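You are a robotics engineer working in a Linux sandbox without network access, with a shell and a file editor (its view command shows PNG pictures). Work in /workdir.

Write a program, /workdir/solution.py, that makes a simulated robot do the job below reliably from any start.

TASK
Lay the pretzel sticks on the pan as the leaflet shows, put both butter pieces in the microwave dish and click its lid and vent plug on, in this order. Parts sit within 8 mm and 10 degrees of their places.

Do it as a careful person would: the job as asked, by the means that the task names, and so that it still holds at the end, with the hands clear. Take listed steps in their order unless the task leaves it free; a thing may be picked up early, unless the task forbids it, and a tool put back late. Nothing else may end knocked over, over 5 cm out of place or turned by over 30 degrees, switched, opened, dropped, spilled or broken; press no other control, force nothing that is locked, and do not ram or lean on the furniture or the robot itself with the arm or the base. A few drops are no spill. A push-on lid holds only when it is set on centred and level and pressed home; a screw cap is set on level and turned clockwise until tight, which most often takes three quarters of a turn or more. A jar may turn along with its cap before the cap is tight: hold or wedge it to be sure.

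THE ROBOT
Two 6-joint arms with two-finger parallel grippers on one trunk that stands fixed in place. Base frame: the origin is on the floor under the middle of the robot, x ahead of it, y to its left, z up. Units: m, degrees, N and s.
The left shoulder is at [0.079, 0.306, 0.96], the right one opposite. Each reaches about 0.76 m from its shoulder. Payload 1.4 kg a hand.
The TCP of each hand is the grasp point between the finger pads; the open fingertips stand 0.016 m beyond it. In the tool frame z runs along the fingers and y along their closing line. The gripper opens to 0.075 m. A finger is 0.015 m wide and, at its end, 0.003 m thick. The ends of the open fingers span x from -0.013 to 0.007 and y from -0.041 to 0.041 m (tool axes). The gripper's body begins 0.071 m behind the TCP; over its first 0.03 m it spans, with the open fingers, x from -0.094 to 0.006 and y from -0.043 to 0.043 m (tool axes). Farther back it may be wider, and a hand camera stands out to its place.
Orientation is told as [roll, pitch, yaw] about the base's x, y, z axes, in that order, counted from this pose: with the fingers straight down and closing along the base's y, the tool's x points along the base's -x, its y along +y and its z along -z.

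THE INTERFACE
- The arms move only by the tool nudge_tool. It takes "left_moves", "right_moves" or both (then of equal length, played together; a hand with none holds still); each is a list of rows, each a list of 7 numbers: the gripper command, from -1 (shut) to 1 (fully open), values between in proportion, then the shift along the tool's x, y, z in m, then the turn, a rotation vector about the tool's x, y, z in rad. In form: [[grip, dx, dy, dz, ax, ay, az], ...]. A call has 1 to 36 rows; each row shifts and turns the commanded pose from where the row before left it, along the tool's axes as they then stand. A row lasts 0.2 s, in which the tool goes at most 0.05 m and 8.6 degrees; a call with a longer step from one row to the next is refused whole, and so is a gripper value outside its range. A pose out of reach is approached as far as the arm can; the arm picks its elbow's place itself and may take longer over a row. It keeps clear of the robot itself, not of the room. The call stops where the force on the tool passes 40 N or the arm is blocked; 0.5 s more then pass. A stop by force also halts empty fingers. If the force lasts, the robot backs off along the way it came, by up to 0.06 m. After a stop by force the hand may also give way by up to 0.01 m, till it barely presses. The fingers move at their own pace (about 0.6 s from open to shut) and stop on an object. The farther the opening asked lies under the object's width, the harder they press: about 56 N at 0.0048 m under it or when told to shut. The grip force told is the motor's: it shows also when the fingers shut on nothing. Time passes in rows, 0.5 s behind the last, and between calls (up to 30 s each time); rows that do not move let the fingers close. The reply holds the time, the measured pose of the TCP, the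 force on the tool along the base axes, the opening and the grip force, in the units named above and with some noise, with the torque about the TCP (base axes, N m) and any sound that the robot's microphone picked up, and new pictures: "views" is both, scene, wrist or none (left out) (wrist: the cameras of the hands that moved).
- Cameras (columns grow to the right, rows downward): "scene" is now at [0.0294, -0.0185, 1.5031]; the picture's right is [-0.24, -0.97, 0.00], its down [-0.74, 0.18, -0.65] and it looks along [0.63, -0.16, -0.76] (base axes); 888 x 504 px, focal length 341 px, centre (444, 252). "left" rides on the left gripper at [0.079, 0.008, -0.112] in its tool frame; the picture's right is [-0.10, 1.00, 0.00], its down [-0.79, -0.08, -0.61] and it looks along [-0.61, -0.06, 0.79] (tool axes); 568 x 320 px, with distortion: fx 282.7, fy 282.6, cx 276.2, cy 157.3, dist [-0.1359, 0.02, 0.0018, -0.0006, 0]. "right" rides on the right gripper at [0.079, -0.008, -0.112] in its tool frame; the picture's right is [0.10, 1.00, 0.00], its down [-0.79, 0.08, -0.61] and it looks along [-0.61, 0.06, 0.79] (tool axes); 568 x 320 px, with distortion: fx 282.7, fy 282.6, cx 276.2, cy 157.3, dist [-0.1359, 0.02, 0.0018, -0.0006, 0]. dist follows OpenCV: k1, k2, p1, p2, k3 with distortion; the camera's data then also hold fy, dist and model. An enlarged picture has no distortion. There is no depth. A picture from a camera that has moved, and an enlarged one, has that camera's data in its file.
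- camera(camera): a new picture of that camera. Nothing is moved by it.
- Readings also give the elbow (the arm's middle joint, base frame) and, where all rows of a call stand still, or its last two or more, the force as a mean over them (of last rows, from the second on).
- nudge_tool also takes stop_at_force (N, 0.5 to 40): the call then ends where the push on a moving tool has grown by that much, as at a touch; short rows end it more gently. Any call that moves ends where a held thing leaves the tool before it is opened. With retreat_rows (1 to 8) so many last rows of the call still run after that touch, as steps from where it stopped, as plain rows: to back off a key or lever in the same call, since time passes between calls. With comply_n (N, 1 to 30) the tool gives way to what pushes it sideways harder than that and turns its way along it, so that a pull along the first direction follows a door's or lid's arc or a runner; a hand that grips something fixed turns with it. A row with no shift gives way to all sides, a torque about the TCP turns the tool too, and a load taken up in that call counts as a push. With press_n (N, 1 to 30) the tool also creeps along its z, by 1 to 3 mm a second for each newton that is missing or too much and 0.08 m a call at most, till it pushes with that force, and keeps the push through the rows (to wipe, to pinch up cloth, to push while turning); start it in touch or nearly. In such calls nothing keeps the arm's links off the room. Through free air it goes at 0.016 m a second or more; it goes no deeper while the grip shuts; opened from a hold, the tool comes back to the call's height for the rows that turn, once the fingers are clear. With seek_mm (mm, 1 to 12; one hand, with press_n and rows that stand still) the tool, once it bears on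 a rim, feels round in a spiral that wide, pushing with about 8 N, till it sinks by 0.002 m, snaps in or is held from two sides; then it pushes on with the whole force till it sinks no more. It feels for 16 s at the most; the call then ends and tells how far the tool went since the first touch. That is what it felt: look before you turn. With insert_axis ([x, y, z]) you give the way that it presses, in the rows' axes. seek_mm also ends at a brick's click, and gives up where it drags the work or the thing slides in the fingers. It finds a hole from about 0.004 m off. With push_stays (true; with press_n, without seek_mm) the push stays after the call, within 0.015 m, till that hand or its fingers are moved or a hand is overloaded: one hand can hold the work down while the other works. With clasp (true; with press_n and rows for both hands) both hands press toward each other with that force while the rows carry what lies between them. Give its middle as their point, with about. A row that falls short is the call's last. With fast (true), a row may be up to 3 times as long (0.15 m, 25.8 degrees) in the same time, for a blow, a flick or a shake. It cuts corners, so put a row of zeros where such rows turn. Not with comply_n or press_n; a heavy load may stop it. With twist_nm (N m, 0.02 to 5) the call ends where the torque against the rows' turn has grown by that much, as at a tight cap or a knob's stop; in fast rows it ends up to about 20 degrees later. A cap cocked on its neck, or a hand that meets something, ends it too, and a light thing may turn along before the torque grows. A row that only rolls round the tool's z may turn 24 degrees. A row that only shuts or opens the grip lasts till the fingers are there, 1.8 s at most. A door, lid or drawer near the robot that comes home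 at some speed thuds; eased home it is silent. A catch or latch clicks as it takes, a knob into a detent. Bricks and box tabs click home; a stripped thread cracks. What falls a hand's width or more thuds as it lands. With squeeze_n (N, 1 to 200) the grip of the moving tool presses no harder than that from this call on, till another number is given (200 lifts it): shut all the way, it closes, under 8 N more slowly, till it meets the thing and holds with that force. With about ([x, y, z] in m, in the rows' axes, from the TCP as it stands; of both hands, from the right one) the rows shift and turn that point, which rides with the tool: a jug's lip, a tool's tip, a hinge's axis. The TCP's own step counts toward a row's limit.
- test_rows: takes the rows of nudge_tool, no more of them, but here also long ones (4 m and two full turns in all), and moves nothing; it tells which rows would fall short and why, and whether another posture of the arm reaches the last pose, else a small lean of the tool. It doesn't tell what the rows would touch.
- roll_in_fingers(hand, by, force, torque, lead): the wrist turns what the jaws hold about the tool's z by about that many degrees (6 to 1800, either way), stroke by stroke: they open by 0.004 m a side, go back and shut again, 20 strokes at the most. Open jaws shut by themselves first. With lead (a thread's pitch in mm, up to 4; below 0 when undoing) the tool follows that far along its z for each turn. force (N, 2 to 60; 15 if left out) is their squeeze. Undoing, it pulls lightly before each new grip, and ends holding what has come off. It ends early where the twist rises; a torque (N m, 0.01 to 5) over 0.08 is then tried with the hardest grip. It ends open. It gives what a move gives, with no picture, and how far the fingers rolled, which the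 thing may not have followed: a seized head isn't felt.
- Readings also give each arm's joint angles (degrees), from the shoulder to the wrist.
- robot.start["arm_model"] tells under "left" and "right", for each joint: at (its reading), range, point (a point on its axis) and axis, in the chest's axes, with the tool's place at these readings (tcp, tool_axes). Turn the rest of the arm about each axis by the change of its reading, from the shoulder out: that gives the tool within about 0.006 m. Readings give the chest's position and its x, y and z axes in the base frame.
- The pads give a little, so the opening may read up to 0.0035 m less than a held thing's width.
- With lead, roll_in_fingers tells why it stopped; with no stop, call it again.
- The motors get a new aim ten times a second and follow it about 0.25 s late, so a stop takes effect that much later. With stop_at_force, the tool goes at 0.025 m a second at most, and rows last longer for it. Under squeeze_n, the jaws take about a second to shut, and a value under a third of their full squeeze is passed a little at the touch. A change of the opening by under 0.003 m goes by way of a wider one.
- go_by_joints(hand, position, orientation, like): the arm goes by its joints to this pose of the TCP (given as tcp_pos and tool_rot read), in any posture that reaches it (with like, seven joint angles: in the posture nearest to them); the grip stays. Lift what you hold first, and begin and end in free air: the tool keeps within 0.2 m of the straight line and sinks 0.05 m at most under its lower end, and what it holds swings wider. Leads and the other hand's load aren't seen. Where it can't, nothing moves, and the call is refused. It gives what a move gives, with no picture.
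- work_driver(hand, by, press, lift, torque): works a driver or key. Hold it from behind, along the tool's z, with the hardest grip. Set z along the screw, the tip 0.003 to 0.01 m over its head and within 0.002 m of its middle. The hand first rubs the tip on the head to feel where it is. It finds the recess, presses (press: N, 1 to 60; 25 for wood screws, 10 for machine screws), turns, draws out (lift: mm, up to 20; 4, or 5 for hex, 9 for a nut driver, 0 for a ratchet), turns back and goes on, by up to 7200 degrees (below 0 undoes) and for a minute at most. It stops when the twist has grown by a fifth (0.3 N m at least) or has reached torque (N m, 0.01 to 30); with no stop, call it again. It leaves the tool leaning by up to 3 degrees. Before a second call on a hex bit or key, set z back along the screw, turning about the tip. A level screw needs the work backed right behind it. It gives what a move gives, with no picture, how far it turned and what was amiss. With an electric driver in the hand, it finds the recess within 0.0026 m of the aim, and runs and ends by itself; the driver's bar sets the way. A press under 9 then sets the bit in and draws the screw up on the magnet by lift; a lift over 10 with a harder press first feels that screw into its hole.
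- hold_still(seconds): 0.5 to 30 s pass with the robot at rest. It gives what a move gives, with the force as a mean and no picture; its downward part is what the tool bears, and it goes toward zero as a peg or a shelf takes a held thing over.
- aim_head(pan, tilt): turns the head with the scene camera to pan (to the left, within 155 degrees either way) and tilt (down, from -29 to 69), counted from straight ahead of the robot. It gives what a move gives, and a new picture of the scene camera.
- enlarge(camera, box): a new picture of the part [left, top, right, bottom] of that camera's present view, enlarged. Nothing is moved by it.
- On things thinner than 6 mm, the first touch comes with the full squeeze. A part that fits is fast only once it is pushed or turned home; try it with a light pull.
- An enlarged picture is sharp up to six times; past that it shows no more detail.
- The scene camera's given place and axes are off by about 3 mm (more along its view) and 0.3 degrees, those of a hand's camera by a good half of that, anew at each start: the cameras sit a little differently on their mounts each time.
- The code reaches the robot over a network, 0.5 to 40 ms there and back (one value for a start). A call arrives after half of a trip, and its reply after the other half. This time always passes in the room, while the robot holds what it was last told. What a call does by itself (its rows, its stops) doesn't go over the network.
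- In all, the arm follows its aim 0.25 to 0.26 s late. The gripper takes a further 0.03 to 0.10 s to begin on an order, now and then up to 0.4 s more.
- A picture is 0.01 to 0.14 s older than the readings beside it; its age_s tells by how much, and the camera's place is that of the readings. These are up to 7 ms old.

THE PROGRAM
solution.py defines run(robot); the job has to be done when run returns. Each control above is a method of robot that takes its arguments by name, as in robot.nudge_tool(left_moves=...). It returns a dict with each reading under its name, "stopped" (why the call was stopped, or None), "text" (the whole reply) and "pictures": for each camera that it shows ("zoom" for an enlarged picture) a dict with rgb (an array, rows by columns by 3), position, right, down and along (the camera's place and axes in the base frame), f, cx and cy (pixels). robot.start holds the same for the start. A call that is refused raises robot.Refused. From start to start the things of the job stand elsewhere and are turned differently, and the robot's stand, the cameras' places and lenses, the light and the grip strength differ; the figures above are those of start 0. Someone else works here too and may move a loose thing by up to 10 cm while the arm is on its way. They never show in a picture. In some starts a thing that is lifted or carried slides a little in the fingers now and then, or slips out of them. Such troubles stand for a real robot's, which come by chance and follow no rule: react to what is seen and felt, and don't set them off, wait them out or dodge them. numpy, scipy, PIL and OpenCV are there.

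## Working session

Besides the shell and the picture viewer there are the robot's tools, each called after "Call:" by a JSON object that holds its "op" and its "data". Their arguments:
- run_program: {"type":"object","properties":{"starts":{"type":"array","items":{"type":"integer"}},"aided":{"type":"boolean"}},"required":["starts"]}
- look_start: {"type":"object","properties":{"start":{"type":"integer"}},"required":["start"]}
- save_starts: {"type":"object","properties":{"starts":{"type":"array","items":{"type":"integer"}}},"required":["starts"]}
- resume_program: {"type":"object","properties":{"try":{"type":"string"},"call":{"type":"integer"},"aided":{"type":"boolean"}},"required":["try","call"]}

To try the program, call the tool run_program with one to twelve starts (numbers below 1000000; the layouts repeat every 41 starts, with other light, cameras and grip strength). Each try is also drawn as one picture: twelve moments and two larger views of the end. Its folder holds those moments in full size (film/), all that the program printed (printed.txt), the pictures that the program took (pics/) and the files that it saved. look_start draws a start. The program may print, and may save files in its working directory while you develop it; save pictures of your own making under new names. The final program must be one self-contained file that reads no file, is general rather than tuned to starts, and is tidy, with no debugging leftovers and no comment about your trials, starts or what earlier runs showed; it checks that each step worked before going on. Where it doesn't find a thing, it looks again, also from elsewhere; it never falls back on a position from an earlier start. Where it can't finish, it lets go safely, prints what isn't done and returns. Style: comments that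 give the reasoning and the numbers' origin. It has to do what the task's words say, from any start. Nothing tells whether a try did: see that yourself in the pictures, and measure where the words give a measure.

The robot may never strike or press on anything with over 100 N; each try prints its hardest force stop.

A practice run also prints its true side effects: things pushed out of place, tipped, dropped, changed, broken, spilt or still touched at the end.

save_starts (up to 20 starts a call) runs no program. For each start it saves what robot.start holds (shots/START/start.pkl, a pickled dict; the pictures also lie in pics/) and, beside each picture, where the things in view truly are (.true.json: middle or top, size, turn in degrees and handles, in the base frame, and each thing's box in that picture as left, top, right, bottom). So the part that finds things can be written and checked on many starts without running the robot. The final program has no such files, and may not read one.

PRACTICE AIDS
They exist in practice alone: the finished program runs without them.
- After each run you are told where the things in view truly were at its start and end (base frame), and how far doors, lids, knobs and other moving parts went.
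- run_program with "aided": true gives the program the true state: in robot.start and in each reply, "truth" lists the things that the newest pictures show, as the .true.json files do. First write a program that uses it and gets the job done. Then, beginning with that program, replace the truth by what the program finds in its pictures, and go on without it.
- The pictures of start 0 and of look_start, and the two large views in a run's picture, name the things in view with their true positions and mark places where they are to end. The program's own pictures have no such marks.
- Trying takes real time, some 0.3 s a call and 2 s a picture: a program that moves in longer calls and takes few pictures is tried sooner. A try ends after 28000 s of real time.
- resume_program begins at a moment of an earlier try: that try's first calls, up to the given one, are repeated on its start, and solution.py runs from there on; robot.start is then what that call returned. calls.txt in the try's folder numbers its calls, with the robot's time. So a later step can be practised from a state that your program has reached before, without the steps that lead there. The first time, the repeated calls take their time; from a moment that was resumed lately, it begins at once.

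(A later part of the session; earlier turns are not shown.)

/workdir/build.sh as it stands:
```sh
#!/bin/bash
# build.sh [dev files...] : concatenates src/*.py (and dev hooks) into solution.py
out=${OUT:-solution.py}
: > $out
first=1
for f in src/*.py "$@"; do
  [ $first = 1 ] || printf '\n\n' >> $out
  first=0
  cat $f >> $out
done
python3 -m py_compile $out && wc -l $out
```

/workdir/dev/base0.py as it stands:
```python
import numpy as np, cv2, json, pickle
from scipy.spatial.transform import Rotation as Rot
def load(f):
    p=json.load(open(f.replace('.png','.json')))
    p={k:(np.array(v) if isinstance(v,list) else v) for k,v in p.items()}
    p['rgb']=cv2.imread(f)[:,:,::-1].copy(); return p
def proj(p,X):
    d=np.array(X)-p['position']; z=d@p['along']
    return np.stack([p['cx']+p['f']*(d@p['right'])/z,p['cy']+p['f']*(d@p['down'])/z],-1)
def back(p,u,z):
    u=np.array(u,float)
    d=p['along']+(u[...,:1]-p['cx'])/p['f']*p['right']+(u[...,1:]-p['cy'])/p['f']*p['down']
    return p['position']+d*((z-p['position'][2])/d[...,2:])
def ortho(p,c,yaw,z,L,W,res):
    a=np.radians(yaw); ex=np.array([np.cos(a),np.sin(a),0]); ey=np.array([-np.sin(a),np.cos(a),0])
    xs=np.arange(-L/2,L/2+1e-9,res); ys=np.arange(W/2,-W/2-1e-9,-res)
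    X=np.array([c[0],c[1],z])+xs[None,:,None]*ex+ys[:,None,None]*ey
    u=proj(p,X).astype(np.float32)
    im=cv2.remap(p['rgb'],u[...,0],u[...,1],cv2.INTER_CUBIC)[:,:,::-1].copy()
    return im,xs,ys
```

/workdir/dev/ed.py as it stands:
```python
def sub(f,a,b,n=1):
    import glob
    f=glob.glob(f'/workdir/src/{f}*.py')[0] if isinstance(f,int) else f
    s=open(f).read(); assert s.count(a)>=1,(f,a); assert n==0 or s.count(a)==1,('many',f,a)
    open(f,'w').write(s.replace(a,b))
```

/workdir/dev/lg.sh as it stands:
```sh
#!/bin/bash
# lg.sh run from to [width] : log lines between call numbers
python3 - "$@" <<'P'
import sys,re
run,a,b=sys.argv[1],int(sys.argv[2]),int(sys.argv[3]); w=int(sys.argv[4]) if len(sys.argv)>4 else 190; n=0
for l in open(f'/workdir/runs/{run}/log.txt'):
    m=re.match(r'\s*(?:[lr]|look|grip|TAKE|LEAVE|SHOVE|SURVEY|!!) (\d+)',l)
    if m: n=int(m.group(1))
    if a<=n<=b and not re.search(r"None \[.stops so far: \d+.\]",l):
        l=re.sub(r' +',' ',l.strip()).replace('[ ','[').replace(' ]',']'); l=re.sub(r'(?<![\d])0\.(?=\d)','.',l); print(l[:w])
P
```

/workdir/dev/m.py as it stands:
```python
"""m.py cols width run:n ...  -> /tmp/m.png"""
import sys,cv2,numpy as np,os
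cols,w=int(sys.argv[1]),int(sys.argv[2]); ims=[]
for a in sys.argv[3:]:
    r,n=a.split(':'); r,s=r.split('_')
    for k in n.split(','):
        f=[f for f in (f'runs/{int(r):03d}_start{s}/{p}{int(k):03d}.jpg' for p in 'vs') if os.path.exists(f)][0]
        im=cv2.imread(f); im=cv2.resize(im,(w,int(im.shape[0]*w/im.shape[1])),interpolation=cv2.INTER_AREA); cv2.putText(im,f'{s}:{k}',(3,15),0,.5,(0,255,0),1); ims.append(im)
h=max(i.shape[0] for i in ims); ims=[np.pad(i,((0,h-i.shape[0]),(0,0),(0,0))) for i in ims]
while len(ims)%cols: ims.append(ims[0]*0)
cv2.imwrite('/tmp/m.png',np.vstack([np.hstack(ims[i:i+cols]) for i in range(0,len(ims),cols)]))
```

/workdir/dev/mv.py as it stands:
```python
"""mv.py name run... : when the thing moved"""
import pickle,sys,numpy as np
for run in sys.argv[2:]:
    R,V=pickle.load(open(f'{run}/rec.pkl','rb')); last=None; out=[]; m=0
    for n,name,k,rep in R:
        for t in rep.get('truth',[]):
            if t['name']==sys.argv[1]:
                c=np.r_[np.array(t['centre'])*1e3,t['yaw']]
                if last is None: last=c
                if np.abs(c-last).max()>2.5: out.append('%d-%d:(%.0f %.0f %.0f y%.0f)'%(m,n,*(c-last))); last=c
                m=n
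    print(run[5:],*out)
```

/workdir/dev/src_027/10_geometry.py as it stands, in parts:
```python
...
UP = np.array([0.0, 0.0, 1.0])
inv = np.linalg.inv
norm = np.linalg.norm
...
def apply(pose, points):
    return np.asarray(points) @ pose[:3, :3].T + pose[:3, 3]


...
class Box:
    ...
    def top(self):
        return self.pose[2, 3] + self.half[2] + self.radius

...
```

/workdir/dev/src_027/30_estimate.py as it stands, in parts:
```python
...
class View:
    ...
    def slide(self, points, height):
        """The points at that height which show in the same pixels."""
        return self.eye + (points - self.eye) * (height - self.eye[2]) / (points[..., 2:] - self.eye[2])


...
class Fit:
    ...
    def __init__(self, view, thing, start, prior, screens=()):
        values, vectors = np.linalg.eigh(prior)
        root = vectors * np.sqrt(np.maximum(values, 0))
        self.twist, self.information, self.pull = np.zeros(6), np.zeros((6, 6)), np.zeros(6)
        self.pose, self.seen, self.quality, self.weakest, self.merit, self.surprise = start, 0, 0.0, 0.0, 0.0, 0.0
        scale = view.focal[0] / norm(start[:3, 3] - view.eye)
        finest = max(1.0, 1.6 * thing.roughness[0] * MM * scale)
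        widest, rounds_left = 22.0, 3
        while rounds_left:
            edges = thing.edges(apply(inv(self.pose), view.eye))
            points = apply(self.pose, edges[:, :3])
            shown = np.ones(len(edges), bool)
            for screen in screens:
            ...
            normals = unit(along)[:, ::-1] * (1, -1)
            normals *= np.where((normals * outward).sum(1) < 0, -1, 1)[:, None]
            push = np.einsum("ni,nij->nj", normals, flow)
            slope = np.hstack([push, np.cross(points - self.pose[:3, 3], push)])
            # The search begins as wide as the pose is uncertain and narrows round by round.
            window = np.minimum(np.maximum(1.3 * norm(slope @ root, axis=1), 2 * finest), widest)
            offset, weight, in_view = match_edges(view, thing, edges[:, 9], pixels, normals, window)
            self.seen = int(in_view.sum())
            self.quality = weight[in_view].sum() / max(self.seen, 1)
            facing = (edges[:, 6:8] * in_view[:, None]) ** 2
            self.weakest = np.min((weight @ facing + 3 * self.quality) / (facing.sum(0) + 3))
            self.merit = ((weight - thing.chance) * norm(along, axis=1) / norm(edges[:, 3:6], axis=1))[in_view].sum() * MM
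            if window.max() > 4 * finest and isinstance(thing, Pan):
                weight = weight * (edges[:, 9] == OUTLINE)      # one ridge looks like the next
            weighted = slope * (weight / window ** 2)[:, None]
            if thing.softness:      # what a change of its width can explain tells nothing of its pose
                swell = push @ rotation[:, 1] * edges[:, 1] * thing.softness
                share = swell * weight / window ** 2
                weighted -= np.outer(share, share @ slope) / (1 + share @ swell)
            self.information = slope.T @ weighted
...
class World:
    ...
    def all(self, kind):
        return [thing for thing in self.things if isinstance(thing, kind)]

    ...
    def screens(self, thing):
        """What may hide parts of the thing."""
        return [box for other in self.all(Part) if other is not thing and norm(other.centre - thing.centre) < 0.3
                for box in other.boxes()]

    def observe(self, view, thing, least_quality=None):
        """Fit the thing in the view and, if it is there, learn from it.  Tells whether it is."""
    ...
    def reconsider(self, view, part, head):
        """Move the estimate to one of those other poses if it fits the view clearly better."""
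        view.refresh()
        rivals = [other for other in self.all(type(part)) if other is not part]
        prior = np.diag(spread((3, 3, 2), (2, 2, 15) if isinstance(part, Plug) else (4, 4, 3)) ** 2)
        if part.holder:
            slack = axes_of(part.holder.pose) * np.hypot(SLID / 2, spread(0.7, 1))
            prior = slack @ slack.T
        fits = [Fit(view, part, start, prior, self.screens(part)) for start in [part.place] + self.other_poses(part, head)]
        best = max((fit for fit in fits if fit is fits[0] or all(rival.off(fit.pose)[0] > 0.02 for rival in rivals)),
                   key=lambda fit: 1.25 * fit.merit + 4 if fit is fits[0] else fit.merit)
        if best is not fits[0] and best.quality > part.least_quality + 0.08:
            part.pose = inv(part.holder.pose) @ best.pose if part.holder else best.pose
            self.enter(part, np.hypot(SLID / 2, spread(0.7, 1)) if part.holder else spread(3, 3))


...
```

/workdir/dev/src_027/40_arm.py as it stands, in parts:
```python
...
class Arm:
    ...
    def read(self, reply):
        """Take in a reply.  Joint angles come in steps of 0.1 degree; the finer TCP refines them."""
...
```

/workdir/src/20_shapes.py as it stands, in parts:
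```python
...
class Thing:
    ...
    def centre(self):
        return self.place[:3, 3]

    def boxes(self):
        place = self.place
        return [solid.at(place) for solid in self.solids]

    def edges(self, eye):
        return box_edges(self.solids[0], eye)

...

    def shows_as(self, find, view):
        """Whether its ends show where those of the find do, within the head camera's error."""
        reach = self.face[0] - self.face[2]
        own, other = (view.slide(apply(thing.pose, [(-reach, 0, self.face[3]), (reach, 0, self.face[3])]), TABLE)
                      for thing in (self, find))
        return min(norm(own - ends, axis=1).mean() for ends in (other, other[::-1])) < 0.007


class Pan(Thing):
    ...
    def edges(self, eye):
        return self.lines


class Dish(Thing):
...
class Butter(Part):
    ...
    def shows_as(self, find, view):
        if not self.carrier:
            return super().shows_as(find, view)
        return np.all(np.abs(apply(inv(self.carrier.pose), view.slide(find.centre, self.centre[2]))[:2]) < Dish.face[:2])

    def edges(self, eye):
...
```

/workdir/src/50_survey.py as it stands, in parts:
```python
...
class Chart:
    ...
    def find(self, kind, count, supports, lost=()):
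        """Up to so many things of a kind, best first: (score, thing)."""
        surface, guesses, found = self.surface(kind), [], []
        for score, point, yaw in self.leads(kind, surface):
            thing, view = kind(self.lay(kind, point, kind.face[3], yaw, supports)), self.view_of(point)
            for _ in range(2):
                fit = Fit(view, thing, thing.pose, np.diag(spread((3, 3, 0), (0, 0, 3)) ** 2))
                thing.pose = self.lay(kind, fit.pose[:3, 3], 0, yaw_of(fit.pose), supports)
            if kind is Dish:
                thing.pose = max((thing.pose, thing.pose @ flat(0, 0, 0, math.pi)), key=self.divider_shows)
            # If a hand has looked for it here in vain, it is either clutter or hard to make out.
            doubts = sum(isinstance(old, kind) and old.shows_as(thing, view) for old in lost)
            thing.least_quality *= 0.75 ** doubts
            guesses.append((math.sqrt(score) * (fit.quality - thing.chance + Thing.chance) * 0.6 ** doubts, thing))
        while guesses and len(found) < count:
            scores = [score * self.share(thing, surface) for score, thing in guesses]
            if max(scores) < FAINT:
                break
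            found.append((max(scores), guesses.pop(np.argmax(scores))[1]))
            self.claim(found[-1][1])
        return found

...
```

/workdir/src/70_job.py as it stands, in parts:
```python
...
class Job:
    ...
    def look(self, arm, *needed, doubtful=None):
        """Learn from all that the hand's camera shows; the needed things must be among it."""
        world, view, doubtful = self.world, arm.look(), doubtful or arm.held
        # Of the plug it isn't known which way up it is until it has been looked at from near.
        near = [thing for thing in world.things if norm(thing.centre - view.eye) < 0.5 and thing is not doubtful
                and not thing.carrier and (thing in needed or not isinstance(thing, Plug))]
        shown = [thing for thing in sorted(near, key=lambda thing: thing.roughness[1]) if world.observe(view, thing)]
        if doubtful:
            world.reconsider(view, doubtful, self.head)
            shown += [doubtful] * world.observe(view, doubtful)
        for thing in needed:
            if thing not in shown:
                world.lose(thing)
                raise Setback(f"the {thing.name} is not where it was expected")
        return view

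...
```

```bash
cd /workdir; for s in 47 58 55 73 12 50 44; do echo == $s; grep -n -E "SETBACK|SOUND|END" runs/027_start$s/log.txt | cut -c1-150; done
```

```text
== 47
191:SOUND rye stick (-0.000 -0.000 0.010 y-180 t140) -> (0.003 -0.000 0.013 y180 t170)
355:SOUND lid (0.648 -0.306 0.735 y90 t1) -> (0.617 -0.293 0.767 y93 t19)
357:SETBACK from near, the grip planned for the lid looks poor
363:SETBACK the lid is not where it was expected
369:SOUND lid (0.650 -0.306 0.735 y88 t0) -> (0.619 -0.292 0.765 y92 t19)
371:SETBACK from near, the grip planned for the lid looks poor
377:SETBACK the lid is not where it was expected
383:SOUND lid (0.651 -0.306 0.735 y88 t0) -> (0.616 -0.291 0.767 y93 t19)
385:SETBACK from near, the grip planned for the lid looks poor
391:SETBACK the lid is not where it was expected
397:SETBACK the lid is not where it was expected
404:SETBACK the lid is not where it was expected
411:SETBACK the lid is not where it was expected
513:END calls 475 t=2389 cpu 340
== 58
72:SETBACK the right arm stopped in row 3 (right hand): the held thing left the tool; the commanded pose is now the measured one
80:SETBACK the salted stick is not where it was expected
103:SETBACK the right arm stopped in row 9 (right hand): the arm was blocked (forearm on something outside); the commanded pose is now the measured on
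158:SETBACK the left arm stopped in row 24 (left hand): the held thing left the tool; the commanded pose is now the measured one
238:SETBACK the fingers missed the salted stick
262:SETBACK the salted stick has left the fingers
669:SETBACK the dish is not where it was expected
760:END calls 480 t=2769 cpu 499
== 55
162:SETBACK the right arm stopped in row 12 (right hand): the held thing left the tool; the commanded pose is now the measured one
211:SETBACK the right arm stopped in row 4 (right hand): the held thing left the tool; the commanded pose is now the measured one
283:SETBACK the left arm stopped in row 5 (left hand): the held thing left the tool; the commanded pose is now the measured one
298:SETBACK the left arm stopped in row 5 (left hand): the held thing left the tool; the commanded pose is now the measured one
384:SETBACK the right arm stopped in row 3 (right hand): the arm was blocked; the commanded pose is now the measured one
392:SETBACK the right arm stopped in row 3 (right hand): the arm was blocked; the commanded pose is now the measured one
400:SETBACK the right arm stopped in row 3 (right hand): the arm was blocked; the commanded pose is now the measured one
562:SETBACK the vent plug doesn't go home
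622:END calls 578 t=3122 cpu 606
== 73
304:SETBACK the dish is not where it was expected
371:SOUND vent plug (-0.002 -0.000 0.014 y180 t164) -> (-0.000 -0.001 0.016 y-180 t145)
380:SOUND vent plug (-0.001 -0.001 0.018 y-180 t144) -> (-0.002 -0.000 0.015 y180 t169)
394:END calls 359 t=1837 cpu 228
== 12
31:SETBACK the salted stick is not where it was expected
478:END calls 436 t=2070 cpu 276
== 50
69:SOUND salted stick (0.003 0.000 0.011 y180 t149) -> (0.004 -0.000 0.013 y180 t172)
73:SOUND salted stick (0.004 -0.000 0.013 y180 t172) -> (0.004 0.000 0.015 y180 t175)
206:SETBACK the rye stick is not where it was expected
363:END calls 335 t=1788 cpu 249
== 44
37:SETBACK the right arm stopped in row 4 (right hand): the held thing left the tool; the commanded pose is now the measured one
89:SOUND salted stick (0.003 -0.000 0.009 y-180 t145) -> (0.004 0.000 0.010 y-180 t160)
229:SETBACK the rye stick is not where it was expected
419:END calls 386 t=2065 cpu 317
```

```bash
cd /workdir; dev/lg.sh 027_start47 345 425 200; python3 dev/m.py 2 800 27_47:357,363,397,418
```

```text
r 345 n15 (.200 -.500 .980 p10 y-25 r0) miss [.3 -0. 1.4 -.5 -.3 .3] F [.8 -.2 -1.5] gap 74.8
SURVEY 347 15
TAKE 347 lid (.617 -.290 .767 y93 t19) right cost 4.8 grasp (-.002 -.007 .018 p43 y75 r0) to dish (.000 .000 .049 y0 t0) t=1695
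r 348 n14 (.577 -.282 .830 p24 y-10 r-4) miss [.5 -1.1 .2 .2 .2 -.3] F [-4.4 -1.6 -.2] gap 74.8
SETBACK the lid is not where it was expected
look 349 d [-.3 -.2 -.1 0. .1 -0.] | Pan 50/.86/.76/.4, Dish 41/.99/.99/.8, WB 36/.92/.91/.2, HB 34/.90/.88/1.2, SS 55/.34/.34/1.5, xLid 153/.32/.06/2.5
r 351 n14 (.200 -.500 .980 p10 y-25 r0) miss [.5 -0. -3.1 -0. .5 -0.] F [-1.2 1.7 -1.6] gap 74.8
SURVEY 353 15 lid (.651 -.306 .735 y88 t0) s.20
TAKE 353 lid (.651 -.306 .735 y88 t0) right cost .8 grasp (-.000 -.006 .019 p30 y90 r0) to dish (.000 .000 .049 y0 t0) t=1751
r 354 n16 (.605 -.304 .799 p30 y-2 r-0) miss [-.8 -1.8 2.1 -.1 0. -.1] F [-3.1 -.1 1.4] gap 74.8
SOUND lid (.651 -.306 .735 y88 t0) -> (.616 -.291 .767 y93 t19)
look 355 d [-.1 -.2 -.2 0. 0. -.1] | Pan 43/.87/.80/.3, Dish 73/.98/.98/.7, WB 34/.92/.91/.3, SS 41/.61/.61/3.9, Lid 155/.51/.18/.4
SETBACK from near, the grip planned for the lid looks poor
r 357 n3 (.604 -.306 .821 p30 y-2 r-0) miss [-.2 -.2 -3.6 -0. .4 -0.] F [4.1 -.5 -1.6] gap 74.8
r 358 n15 (.200 -.500 .980 p10 y-25 r0) miss [.1 .7 .3 -.3 -.2 .4] F [1.1 1.1 -1.2] gap 74.8
SURVEY 360 15
TAKE 360 lid (.616 -.291 .767 y93 t19) right cost 6.4 grasp (.002 -.007 .018 p43 y105 r0) to dish (.000 .000 .049 y0 t0) t=1793
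r 361 n14 (.577 -.303 .831 p25 y14 r7) miss [1.3 -3.4 1.2 0. -.2 -.8] F [-3.8 1. .6] gap 74.8
SETBACK the lid is not where it was expected
look 362 d [-.4 -.2 -.3 0. .1 -.1] | Pan 80/.91/.90/.4, Dish 33/.99/.99/.6, WB 50/.86/.79/.3, SS 42/.76/.76/1.4, SS 67/.55/.55/1.2, SS 29/.82/.82/1.0, RS 44/.47/.47/.5, RS 24/.42/.42/2.2, RS 33/.45/.4
r 364 n14 (.200 -.500 .980 p10 y-25 r0) miss [.8 1.5 -0. -0. -.1 .2] F [0. 1.3 -2.2] gap 74.8
SURVEY 366 15 lid (.651 -.327 .735 y92 t0) s.16
TAKE 366 lid (.651 -.327 .735 y92 t0) right cost .8 grasp (-.000 -.006 .019 p30 y90 r0) to dish (.000 .000 .049 y0 t0) t=1861
r 367 n15 (.605 -.328 .799 p30 y2 r0) miss [2.3 -3.2 4.4 -.1 -.6 -.1] F [.8 -.1 2.3] gap 74.8
SETBACK the lid is not where it was expected
look 368 d [-0. -.5 -.4 0. 0. -.1] | Pan 38/.83/.79/1.0, Dish 66/.99/.99/.9, WB 33/.92/.88/.3, SS 35/.73/.73/.8, xLid 158/.28/.06/1.9
r 370 n3 (.607 -.332 .823 p30 y1 r-0) miss [-1.7 .1 -7.1 .1 .7 -.1] F [3. .2 -2.4] gap 74.8
r 371 n15 (.200 -.500 .980 p10 y-25 r0) miss [.8 .6 .5 -.4 -.1 .6] F [.9 .5 -1.8] gap 74.8
SURVEY 373 15 lid (.649 -.262 .738 y91 t6) s.16
TAKE 373 lid (.649 -.262 .738 y91 t6) right cost 1.4 grasp (-.000 -.006 .018 p35 y90 r0) to dish (.000 .000 .049 y0 t0) t=1905
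r 374 n16 (.604 -.263 .802 p29 y0 r1) miss [-.6 -2.1 -.2 0. .2 -.2] F [-.2 -.7 .7] gap 74.8
SETBACK the lid is not where it was expected
look 375 d [-.1 -.4 -.4 0. 0. -.1] | Pan 61/.84/.75/.6, Dish 60/.98/.98/.8, WB 31/.92/.91/.2, SS 58/.50/.50/.5, RS 22/.64/.64/.7, xLid 152/.23/.03/5.5
r 377 n3 (.603 -.265 .821 p29 y-0 r1) miss [-.7 0. -4.3 -.1 .6 -0.] F [1.3 .5 -2.1] gap 74.8
r 378 n15 (.200 -.500 .980 p10 y-25 r0) miss [.2 -.2 -2.3 .3 .4 .3] F [-.7 2.9 -1.6] gap 74.8
SURVEY 380 15 lid (.651 -.347 .735 y91 t0) s.15
TAKE 380 lid (.651 -.347 .735 y91 t0) right cost 1.3 grasp (.002 -.006 .019 p30 y105 r0) to dish (.000 .000 .049 y0 t0) t=1955
r 381 n15 (.607 -.360 .799 p30 y16 r0) miss [.5 -2.7 4.8 -.1 -.4 -.7] F [-.7 .1 1.5] gap 74.8
SETBACK the lid is not where it was expected
look 382 d [.1 .3 -.3 .1 -0. -.1] | Pan 67/.67/.49/.8, Dish 68/.98/.97/1.1, WB 74/.76/.67/.6, ~SS 52/.70/.70/6.9, xLid 148/.24/.03/2.1
r 384 n3 (.608 -.362 .823 p30 y16 r-0) miss [-.4 -0. -3.9 0. .2 -.1] F [1.2 .1 -2.3] gap 74.8
r 385 n15 (.200 -.500 .980 p10 y-25 r0) miss [-.2 .7 1.5 -.3 -.5 .1] F [2. -.2 -.3] gap 74.8
SURVEY 387 15 lid (.652 -.328 .735 y91 t0) s.16
TAKE 387 salted stick (.600 -.126 .741 y1 t0) right cost 21.9 grasp (-.005 .000 .010 p20 y0 r0) to pan (-.123 .000 .015 y90 t0) t=2045
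r 388 n17 (.555 -.126 .800 p20 y-2 r9) miss [.7 -2.6 .8 -.1 -.1 -.4] F [-4.5 -1.8 .5] gap 74.8
look 389 d [-0. -.3 -0. -.1 0. 0.] | Pan 91/.91/.84/.7, xLid 91/.30/.06/2.5, Dish 60/.87/.84/.2, WB 59/.46/.31/.8, SS 59/.42/.42/1.9, SS 45/.64/.64/.5, SS 25/.33/.33/1.3, RS 76/.46/.46/2.1, RS 38/.45/
r 391 n3 (.556 -.131 .821 p20 y-3 r9) miss [-.9 2.1 -1.6 -.1 .1 .3] F [0. .5 -.8] gap 74.8
r 392 n17 (.200 -.500 .980 p10 y-25 r0) miss [.5 .6 -1.5 .1 0. -.1] F [-.4 2.3 -2.4] gap 74.8
SURVEY 394 15 lid (.651 -.307 .735 y88 t0) s.21
TAKE 394 lid (.651 -.307 .735 y88 t0) right cost 1.2 grasp (-.002 -.006 .019 p30 y75 r0) to dish (.000 .000 .049 y0 t0) t=2109
r 395 n16 (.608 -.293 .799 p30 y-17 r-0) miss [.4 -1.3 .2 .1 -.2 .2] F [.2 -.2 2.1] gap 74.8
look 396 d [-0. .1 0. 0. -.1 -0.] | Pan 26/.85/.63/.6, Dish 65/.99/.98/.7, WB 25/.92/.89/.2, HB 31/.88/.84/.5, SS 24/.45/.45/1.2, ~Lid 151/.54/.46/2.5
r 397 n3 (.644 -.306 .780 p30 y-15 r-0) miss [1.6 2.8 1. -.2 -0. .1] F [5.5 .8 0.] gap 49.6
look 398 d [-.4 .8 -.4 .1 .1 0.] | Lid 154/.59/.51/1.3, Dish 46/.98/.98/.7
r 399 n2 (.644 -.306 .777 p29 y-15 r-0) miss [.1 .9 1. -.1 -0. .1] F [.6 .6 1.1] gap 49.6
r 400 n5 (.644 -.306 .754 p29 y-15 r-0) miss [.2 .4 1.9 .1 -.1 .1] F [-1.1 .1 2.] gap 49.6
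grip 401 (.0, 2) {'squeeze_n': 40} gap 30.4 35.2
r 402 n3 (.644 -.307 .780 p29 y-15 r0) miss [-1.2 0. -4.7 -0. .3 0.] F [.1 .1 -2.8] gap 30.4
look 403 d [-0. -0. 0. -0. 0. 0.] | Dish 47/.98/.98/.1, Lid 146/.70/.70/1.5 | held [-592.9 126.5 -721.7 94.3 -122.8 -25.6]
LEAVE 403 lid dish (.000 .000 .049 y0 t0) pivot 0
r 404 n6 (.545 -.320 .839 p30 y-14 r0) miss [1.1 -.3 2.4 .1 .2 -.1] F [3.4 .3 -1.6] gap 30.4
look 405 d [-.8 .6 -.7 .1 .2 .1] | Pan 50/.41/.32/1.9, Dish 45/.96/.96/.4, WB 60/.78/.75/.2, HB 60/.71/.62/1.8, SS 32/.53/.53/1.2, Lid 146/.69/.68/.3 | held [.1 -0. -.1 0. -.1 0.]
berth c.6 lean 0 lift .0 swing 0
r 406 n4 (.545 -.320 .810 p30 y-14 r0) miss [-.7 -.6 .1 -.2 .1 .1] F [-1.3 .5 .9] gap 30.4
look 407 d [-.2 0. -.1 0. 0. -0.] | ~Pan 39/.43/.33/2.4, Dish 53/.96/.95/.5, WB 61/.47/.21/.3, HB 48/.40/.33/.5, ~SS 46/.43/.43/5.5, Lid 146/.70/.69/.3 | held [.2 -0. -.1 0. -.1 0.]
berth c.6 lean 0 lift .0 swing -0
r 408 n1 (.545 -.320 .807 p30 y-14 r0) miss [-.6 -.3 -1.6 0. .2 -.1] F [.4 -.1 -.3] gap 30.4
r 409 n1 (.545 -.320 .807 p30 y-14 r0) miss [-.7 -.3 -1. 0. .2 -.2] F [1.4 -.7 -2.2] gap 30.4
r 410 n4 (.545 -.320 .794 p30 y-14 r0) miss [.1 -.3 2.1 -0. -.2 0.] F [1. .3 3.] gap 30.4 {'push': 0}
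r 411 n1 (.545 -.320 .794 p30 y-14 r0) miss [.1 -.3 2.2 -0. -.2 0.] F [-1.7 .6 2.5] gap 30.4 {'push': 0}
r 412 n1 (.545 -.320 .794 p30 y-14 r0) miss [.2 -.3 2.2 -0. -.2 0.] F [-1.6 .8 2.] gap 30.4 {'push': 0}
grip 413 (.037,) {} gap 37.2 .0
r 414 n5 (.546 -.320 .835 p30 y-14 r0) miss [-1.2 .1 -.5 -0. -.1 -0.] F [.5 .5 -1.5] gap 37.2
look 415 d [-.2 .1 -.3 0. 0. -0.] | ~Pan 51/.84/.65/2.3, Lid 127/.82/.82/1.6, SS 52/.39/.39/1.7
left at [.4 -.3 1.7]
r 417 n13 (.200 -.500 .980 p10 y-25 r0) miss [.1 .4 -.8 .1 .3 .2] F [-1. 2.8 -2.2] gap 37.2
SURVEY 419 15
TAKE 419 lid (.550 -.322 .776 y-90 t1) right cost .0 grasp (-.000 -.004 .019 p15 y90 r0) to dish (.000 .000 .049 y0 t0) t=2193
r 420 n12 (.506 -.322 .840 p14 y1 r-0) miss [.8 -1.4 1.2 0. -.2 -.2] F [-3.6 -.5 -.6] gap 75.2
look 421 d [-.1 -.3 -.1 -0. 0. -.1] | Pan 90/.91/.89/.7, Dish 37/.83/.83/.1, xWB 32/.00/.00/.1, xHB 21/.12/.13/1.5, SS 76/.35/.35/1.1, SS 38/.75/.75/2.0, RS 47/.54/.54/.6, RS 23/.57/.57/.4, Lid 140/.8
r 422 n3 (.546 -.321 .821 p14 y0 r-0) miss [-.2 -.6 1.1 .1 -.2 .1] F [-4.3 -.9 .1] gap 50.0
look 423 d [.3 -.1 0. 0. -.1 -.1] | Pan 78/.89/.84/.9, Lid 147/.85/.80/.1, SS 76/.39/.39/1.3, SS 21/.76/.76/.2, RS 34/.57/.57/2.5
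r 424 n1 (.546 -.321 .818 p14 y0 r-0) miss [-.1 .1 -.8 -.2 0. .1] F [-2.7 -1. .6] gap 50.0
r 425 n4 (.546 -.321 .795 p14 y0 r-0) miss [.2 .5 1.1 .1 -.3 -0.] F [-.2 -.7 .9] gap 50.0Traceback (most recent call last):
  File "/workdir/dev/m.py", line 7, in <module>
    f=[f for f in (f'runs/{int(r):03d}_start{s}/{p}{int(k):03d}.jpg' for p in 'vs') if os.path.exists(f)][0]
      ~~~~~~~~~~~~~~~~~~~~~~~~~~~~~~~~~~~~~~~~~~~~~~~~~~~~~~~~~~~~~~~~~~~~~~~~~~~~~~~~~~~~~~~~~~~~~~~~~~~^^^
IndexError: list index out of range
```

View /tmp/m.png

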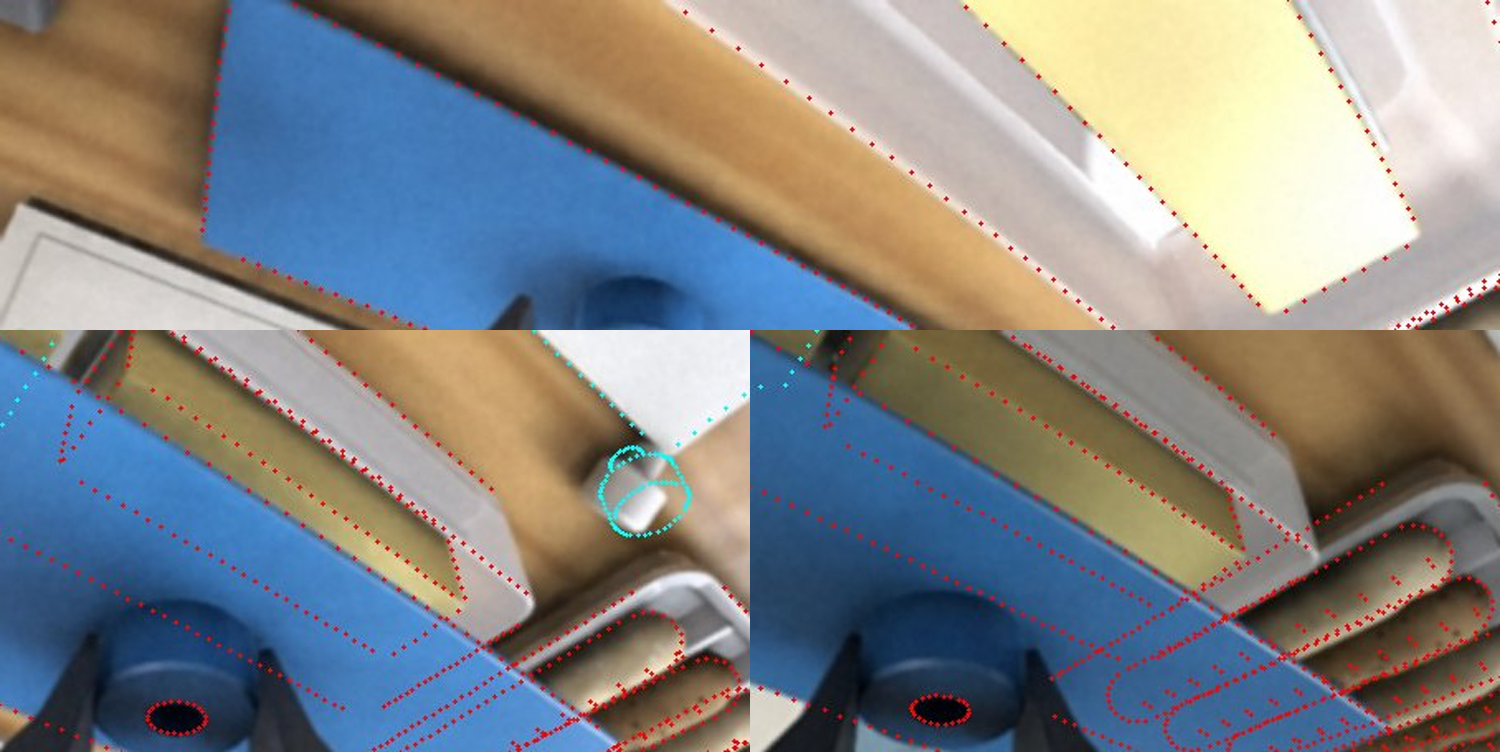

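```bash
cd /workdir; python3 dev/m.py 2 750 27_47:349,355,396,398; python3 - <<'E'
import cv2
a=cv2.imread('/workdir/runs/027_start47/s353.jpg'); print(a.shape)
h,w=a.shape[:2]
b=cv2.imread('/tmp/m.png'); a=cv2.resize(a,(b.shape[1],int(h*b.shape[1]/w)),interpolation=cv2.INTER_AREA)
import numpy as np
cv2.imwrite('/tmp/m.png',np.vstack([b,a]))
E
python3 dev/mv.py "lid" runs/027_start47 | head; grep -n "SURVEY" runs/027_start47/log.txt | grep -o "SURVEY [0-9]* \|lid ([^)]*) s[0-9.]*" | tr '\n' ' '
```

```text
(504, 1776, 3)
027_start47
SURVEY 7  lid (0.650 -0.304 0.735 y88 t0) s0.42 SURVEY 34  SURVEY 62  SURVEY 92  SURVEY 118  SURVEY 146  SURVEY 170  SURVEY 197  SURVEY 225  SURVEY 252  SURVEY 297  SURVEY 327  SURVEY 334  SURVEY 340  lid (0.650 -0.306 0.735 y88 t0) s0.32 SURVEY 347  SURVEY 353  lid (0.651 -0.306 0.735 y88 t0) s0.20 SURVEY 360  SURVEY 366  lid (0.651 -0.327 0.735 y92 t0) s0.16 SURVEY 373  lid (0.649 -0.262 0.738 y91 t6) s0.16 SURVEY 380  lid (0.651 -0.347 0.735 y91 t0) s0.15 SURVEY 387  lid (0.652 -0.328 0.735 y91 t0) s0.16 SURVEY 394  lid (0.651 -0.307 0.735 y88 t0) s0.21 SURVEY 419  SURVEY 447  SURVEY 474  
```

View /tmp/m.png

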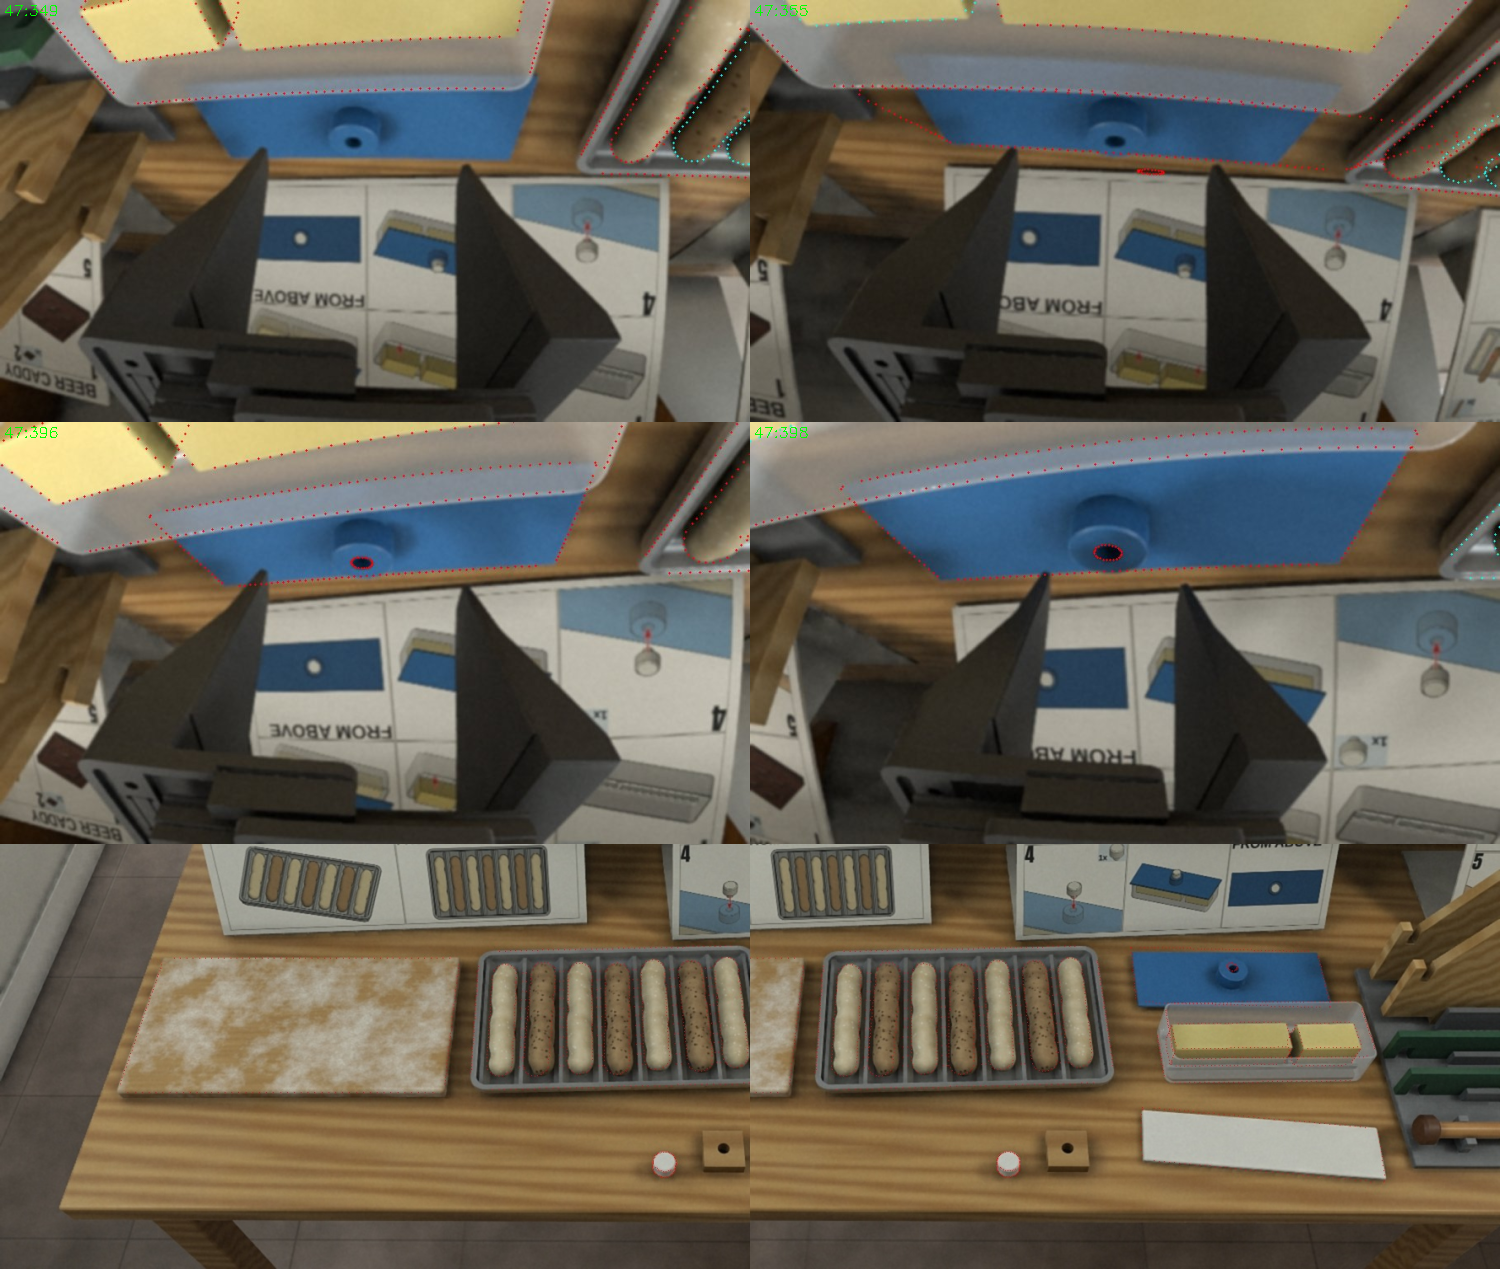

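```bash
cd /workdir; python3 - <<'E'
import re,glob,collections,numpy as np
D=collections.defaultdict(list)
for f in glob.glob('runs/027_*/log.txt'):
    for l in open(f):
        if l.startswith('   look'):
            for m in re.finditer(r'(x?)(~?)([A-Za-z]+) (\d+)/([\d.]+)/([\d.]+)/([\d.]+)',l):
                if not m[1]: D[m[3]].append((bool(m[2]),int(m[4]),float(m[5]),float(m[6]),float(m[7])))
for k,v in D.items():
    v=np.array(v); r=v[:,3]/v[:,2]
    print(k,len(v),'loose',int(v[:,0].sum()),'q pct',np.percentile(v[:,2],[2,10,25,50]).round(2),'ratio pct',np.percentile(r,[1,3,10,25]).round(2),
      '| loose rate by q', [('%.1f'%lo,int(((v[:,2]>=lo)&(v[:,2]<hi)).sum()),round(v[(v[:,2]>=lo)&(v[:,2]<hi),0].mean(),2)) for lo,hi in ((0,.3),(.3,.4),(.4,.5),(.5,.6),(.6,.7),(.7,1.1)) if ((v[:,2]>=lo)&(v[:,2]<hi)).any()])
E
```

```text
Pan 781 loose 20 q pct [0.51 0.62 0.71 0.79] ratio pct [0.4  0.52 0.74 0.88] | loose rate by q [('0.3', 4, np.float64(0.75)), ('0.4', 11, np.float64(0.09)), ('0.5', 43, np.float64(0.12)), ('0.6', 102, np.float64(0.06)), ('0.7', 621, np.float64(0.01))]
Lid 473 loose 22 q pct [0.36 0.51 0.63 0.74] ratio pct [0.35 0.73 0.85 0.9 ] | loose rate by q [('0.3', 14, np.float64(0.14)), ('0.4', 24, np.float64(0.0)), ('0.5', 46, np.float64(0.07)), ('0.6', 106, np.float64(0.05)), ('0.7', 283, np.float64(0.04))]
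Dish 352 loose 11 q pct [0.71 0.79 0.87 0.91] ratio pct [0.53 0.83 0.93 0.96] | loose rate by q [('0.5', 1, np.float64(0.0)), ('0.7', 351, np.float64(0.03))]
BB 190 loose 30 q pct [0.46 0.58 0.69 0.81] ratio pct [0.62 0.73 0.85 0.92] | loose rate by q [('0.3', 1, np.float64(1.0)), ('0.4', 8, np.float64(0.38)), ('0.5', 14, np.float64(0.43)), ('0.6', 25, np.float64(0.16)), ('0.7', 142, np.float64(0.11))]
HB 233 loose 8 q pct [0.39 0.5  0.6  0.7 ] ratio pct [0.56 0.73 0.83 0.91] | loose rate by q [('0.3', 5, np.float64(0.0)), ('0.4', 16, np.float64(0.25)), ('0.5', 36, np.float64(0.08)), ('0.6', 55, np.float64(0.02)), ('0.7', 121, np.float64(0.0))]
DB 570 loose 20 q pct [0.54 0.64 0.74 0.82] ratio pct [0.43 0.6  0.75 0.87] | loose rate by q [('0.4', 8, np.float64(0.0)), ('0.5', 23, np.float64(0.22)), ('0.6', 71, np.float64(0.1)), ('0.7', 468, np.float64(0.02))]
RS 1232 loose 23 q pct [0.22 0.28 0.37 0.48] ratio pct [1. 1. 1. 1.] | loose rate by q [('0.0', 143, np.float64(0.01)), ('0.3', 232, np.float64(0.02)), ('0.4', 298, np.float64(0.01)), ('0.5', 257, np.float64(0.04)), ('0.6', 187, np.float64(0.02)), ('0.7', 115, np.float64(0.0))]
SS 1814 loose 75 q pct [0.25 0.34 0.43 0.54] ratio pct [1. 1. 1. 1.] | loose rate by q [('0.0', 97, np.float64(0.06)), ('0.3', 237, np.float64(0.05)), ('0.4', 409, np.float64(0.04)), ('0.5', 433, np.float64(0.07)), ('0.6', 299, np.float64(0.02)), ('0.7', 339, np.float64(0.01))]
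WB 183 loose 15 q pct [0.32 0.46 0.62 0.7 ] ratio pct [0.28 0.45 0.59 0.78] | loose rate by q [('0.0', 2, np.float64(0.0)), ('0.3', 13, np.float64(0.15)), ('0.4', 9, np.float64(0.0)), ('0.5', 13, np.float64(0.08)), ('0.6', 51, np.float64(0.08)), ('0.7', 95, np.float64(0.08))]
Plug 51 loose 1 q pct [0.63 0.68 0.7  0.8 ] ratio pct [0.89 0.9  0.94 0.98] | loose rate by q [('0.6', 11, np.float64(0.0)), ('0.7', 40, np.float64(0.02))]
CD 37 loose 1 q pct [0.69 0.72 0.77 0.79] ratio pct [0.77 0.85 0.91 0.94] | loose rate by q [('0.6', 2, np.float64(0.0)), ('0.7', 35, np.float64(0.03))]
```

```bash
cd /workdir; cat > /tmp/e2.py <<'E'
exec(open('/workdir/dev/ed.py').read())
sub(30, '''self.pose, self.seen, self.quality, self.weakest, self.merit, self.surprise = start, 0, 0.0, 0.0, 0.0, 0.0''',
 '''self.pose, self.seen, self.quality, self.merit, self.surprise = start, 0, 0.0, 0.0, 0.0''')
sub(30, '''            self.quality = weight[in_view].sum() / max(self.seen, 1)
            facing = (edges[:, 6:8] * in_view[:, None]) ** 2
            self.weakest = np.min((weight @ facing + 3 * self.quality) / (facing.sum(0) + 3))
''', '''            # Shifted along itself, a long thing still matches with its sides; so its ends must match as well.
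            mean, facing = weight[in_view].sum() / max(self.seen, 1), (edges[:, 6:8] * in_view[:, None]) ** 2
            self.quality = min(mean, *1.5 * (weight @ facing + 3 * mean) / (facing.sum(0) + 3))
''')
sub(30, '''        return [box for other in self.all(Part) if other is not thing and norm(other.centre - thing.centre) < 0.3
                for box in other.boxes()]''', '''        return [box for other in self.all((Part, Dish, ClosedDish))
                if other is not thing and norm(other.centre - thing.centre) < 0.35 for box in other.boxes()]''')
sub(30, '''if best is not fits[0] and best.quality > part.least_quality + 0.08:''', '''if best is not fits[0] and best.quality > part.least_quality + 0.08 and best.surprise < 4:''')
sub(20, '''        if not self.carrier:
            return super().shows_as(find, view)
        return np.all(np.abs(apply(inv(self.carrier.pose), view.slide(find.centre, self.centre[2]))[:2]) < Dish.face[:2])
''', '''        return self.carrier.covers(find, view) if self.carrier else super().shows_as(find, view)
''')
sub(20, '''    def shows_as(self, find, view):
        """Whether its ends''', '''    def covers(self, find, view):
        """Whether the middle of the find shows within its top."""
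        point = view.slide(find.centre + find.face[3] * UP, self.centre[2] + self.face[3])
        return np.all(np.abs(apply(inv(self.place), point)[:2]) < self.face[:2])

    def shows_as(self, find, view):
        """Whether its ends''')
sub(50, "old.shows_as(thing, view) for old in lost", "old.covers(thing, view) for old in lost")
sub(70, '''        shown = [thing for thing in sorted(near, key=lambda thing: thing.roughness[1]) if world.observe(view, thing)]
''', '''        # A poor fit may mislead, so it is only taken of a thing that can't be done without.
        shown = [thing for thing in sorted(near, key=lambda thing: thing.roughness[1])
                 if world.observe(view, thing, thing.least_quality if thing in needed else 0.3 + 0.65 * thing.least_quality)]
''')
E
python3 /tmp/e2.py && ./build.sh dev/hooks.py; cat dev/lib.py; (python3 dev/t2.py -a runs/027_start46 runs/027_start47 > /tmp/a1.txt &  python3 dev/t2.py -a runs/027_start71 runs/027_start48 > /tmp/a2.txt; wait); awk 'NR%3==1' /tmp/a1.txt /tmp/a2.txt
```

```text
2327 solution.py
"""offline helpers: exec the sources, fake robot"""
import sys,glob,pickle,json,time,os
sys.path.insert(0,'/workdir/dev')
for f in sorted(glob.glob('/workdir/src/*.py')): exec(compile(open(f).read(),f,'exec'),globals())
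from mont import mont
from summ import things as true_things
np.set_printoptions(precision=3,suppress=True,linewidth=200)
class FakeRobot:
    class Refused(Exception): pass
    def __init__(s,log): s.start=log[0]; s.log=log; s.k=0
    def aim_head(s,**k): return s.log[1]
    def enlarge(s,**k): s.k+=1; return s.log[2+(s.k-1)%2]
KINDS={'fluted pan':Pan,'salted pretzel stick':SaltedStick,'rye pretzel stick':RyeStick,'microwave dish':Dish,'whole butter stick':WholeButter,'half butter stick':HalfButter,'microwave dish lid':Lid,'vent plug':Plug,'butter board':ButterBoard,'dough board':DoughBoard}
def draw(view,things,scale=1):
    im=np.clip(view.rgb,0,255).astype(np.uint8)[:,:,::-1].copy()
    im=cv2.resize(im,None,fx=scale,fy=scale,interpolation=cv2.INTER_CUBIC)
    for t in things:
        e=t.edges(apply(inv(t.place),view.eye))
        for u,v in (view.project(apply(t.place,e[:,:3]))+.5)*scale-.5:
            if abs(u)<5000 and abs(v)<5000: cv2.circle(im,(int(round(u)),int(round(v))),1 if scale>1 else 0,(0,0,255),-1)
    return im
from base0 import load
class Cam:
    def __init__(s,d): s.d=d; s.cast=d['cast']; s.gap=d['gap']; s.pose=d['tool']
    def eye(s,g): return s.d['eye']
    blinds=Arm.blinds
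def past(run,n):
    """a recorded hand view with the things as then estimated"""
    R,V=pickle.load(open(f'runs/{run}/rec.pkl','rb')); d=[v for v in V if v['n']==n][-1]
    shots=[r[0] for r in R if r[1] in ('camera','enlarge','aim_head')]
    f=[f for f in sorted(glob.glob(f'runs/{run}/pics/*.png'),key=lambda f:int(os.path.basename(f).split('_')[0])) if '/000_' not in f][shots.index(n)]
    T=[]
    for k,p,h in d['things']: t=globals()[k](p); t.was_held=h; T.append(t)
    return View(load(f),Cam(d)),T
def mmdeg(t): return np.round(t/spread(1,1),1)
027_start46 7 Li 73/0 Wh 51/10 Ha 51/0 Sa 21/9 Ry 28/10 Pl 50/0
027_start46 86 Li 73/0 Wh 52/9 Ha 54/0 Sa 21/8 Ry 27/10 Pl 50/0
027_start46 149 Li 73/0 Wh 51/9 Ha 53/0 Sa 33/8 Ry 24/8 Pl 50/0
027_start46 219 Li 73/0 Wh 51/9 Ha 53/4 Sa 33/8 Ry 38/0 Pl 53/0
027_start46 293 Li 0/17!! Wh 49/18 Ha 56/0 Sa 28/8 Ry 42/0 Pl 52/0
027_start46 322 Li 76/0 Wh 50/18 Ha 55/0 Sa 29/8 Ry 38/0 Pl 53/0
027_start46 340 Li 76/0 Wh 51/18 Ha 55/0 Sa 32/8 Ry 41/0 Pl 53/6
027_start46 358 Li 76/0 Wh 50/19 Ha 55/0 Sa 30/8 Ry 42/0 Pl 51/0
027_start47 7 Li 42/0 Wh 48/11 Ha 53/0 Sa 27/5 Ry 22/0 Pl 47/0
027_start47 92 Li 43/0 Wh 48/11 Ha 53/0 Sa 27/5 Ry 22/0 Pl 47/5
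027_start47 170 Li 43/0 Wh 48/11 Ha 53/0 Sa 27/6 Ry 23/0 Pl 48/0
027_start47 252 Li 43/0 Wh 49/11 Ha 53/0 Sa 28/7 Ry 65/0 Pl 48/0
027_start47 334 Li 42/0 Wh 46/16 Ha 47/0 Sa 27/7 Ry 60/0 Pl 47/0
027_start47 353 Li 42/0 Wh 45/16 Ha 47/0 Sa 32/7 Ry 62/0 Pl 47/0
027_start47 373 Li 43/0 Wh 45/16 Ha 47/0 Sa 28/7 Ry 61/0 Pl 47/0
027_start47 394 Li 43/0 Wh 45/16 Ha 46/0 Sa 27/6 Ry 63/0 Pl 48/0
027_start47 474 Di 0/4!! Bu 0/0!! Li 0/36!! Wh 0/0!! Ha 0/0!! Sa 28/6 Ry 66/0 Pl 0/4!!
027_start71 59 Li 67/0 Wh 62/6 Ha 45/0 Sa 21/6 Ry 24/0 Pl 46/0
027_start71 144 Li 67/0 Wh 63/0 Ha 45/0 Sa 21/0 Ry 23/0 Pl 47/0
027_start71 227 Li 67/0 Wh 63/7 Ha 45/0 Sa 28/7 Ry 20/0 Pl 47/0
027_start71 310 Li 67/0 Wh 62/7 Ha 45/3 Sa 26/6 Ry 70/0 Pl 48/0
027_start71 380 Li 37/0 Wh 43/19 Ha 44/0 Sa 25/6 Ry 67/0 Pl 47/0
027_start71 410 Li 36/0 Wh 43/16 Ha 48/0 Sa 28/6 Ry 67/0 Pl 47/0
027_start71 428 Li 37/0 Wh 43/15 Ha 48/0 Sa 28/6 Ry 67/0 Pl 46/0
027_start71 446 Li 36/0 Wh 43/16 Ha 48/0 Sa 28/6 Ry 65/0 Pl 47/0
027_start71 464 Li 36/0 Wh 43/15 Ha 48/0 Sa 28/6 Ry 66/0 Pl 45/0
027_start48 59 Li 51/0 Wh 59/12 Ha 64/0 Sa 21/8 Ry 21/0 Pl 49/0
027_start48 139 Li 50/0 Wh 59/13 Ha 65/0 Sa 27/8 Ry 18/0 Pl 47/0
027_start48 219 Li 50/0 Wh 59/14 Ha 64/0 Sa 32/8 Ry 31/0 Pl 48/0
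027_start48 292 Li 50/0 Wh 48/11 Ha 64/0 Sa 32/8 Ry 61/0 Pl 47/0
027_start48 343 Li 0/11!! Wh 42/6 Ha 18/0 Sa 30/8 Ry 56/0 Pl 48/0
027_start48 398 Di 0/6!! Bu 0/0!! Li 0/29!! Wh 0/0!! Ha 0/0!! Sa 30/8 Ry 61/0 Pl 47/3
027_start48 407 Di 0/6!! Bu 0/0!! Li 0/31!! Wh 0/0!! Ha 0/0!! Sa 29/8 Ry 62/0 Pl 47/0
027_start48 416 Di 0/6!! Bu 0/0!! Li 0/30!! Wh 0/3!! Ha 0/0!! Sa 29/8 Ry 0/0!! Pl 47/3
027_start48 425 Di 0/6!! Bu 0/0!! Li 0/30!! Wh 0/4!! Ha 0/0!! Sa 31/8 Ry 0/0!! Pl 47/3
```

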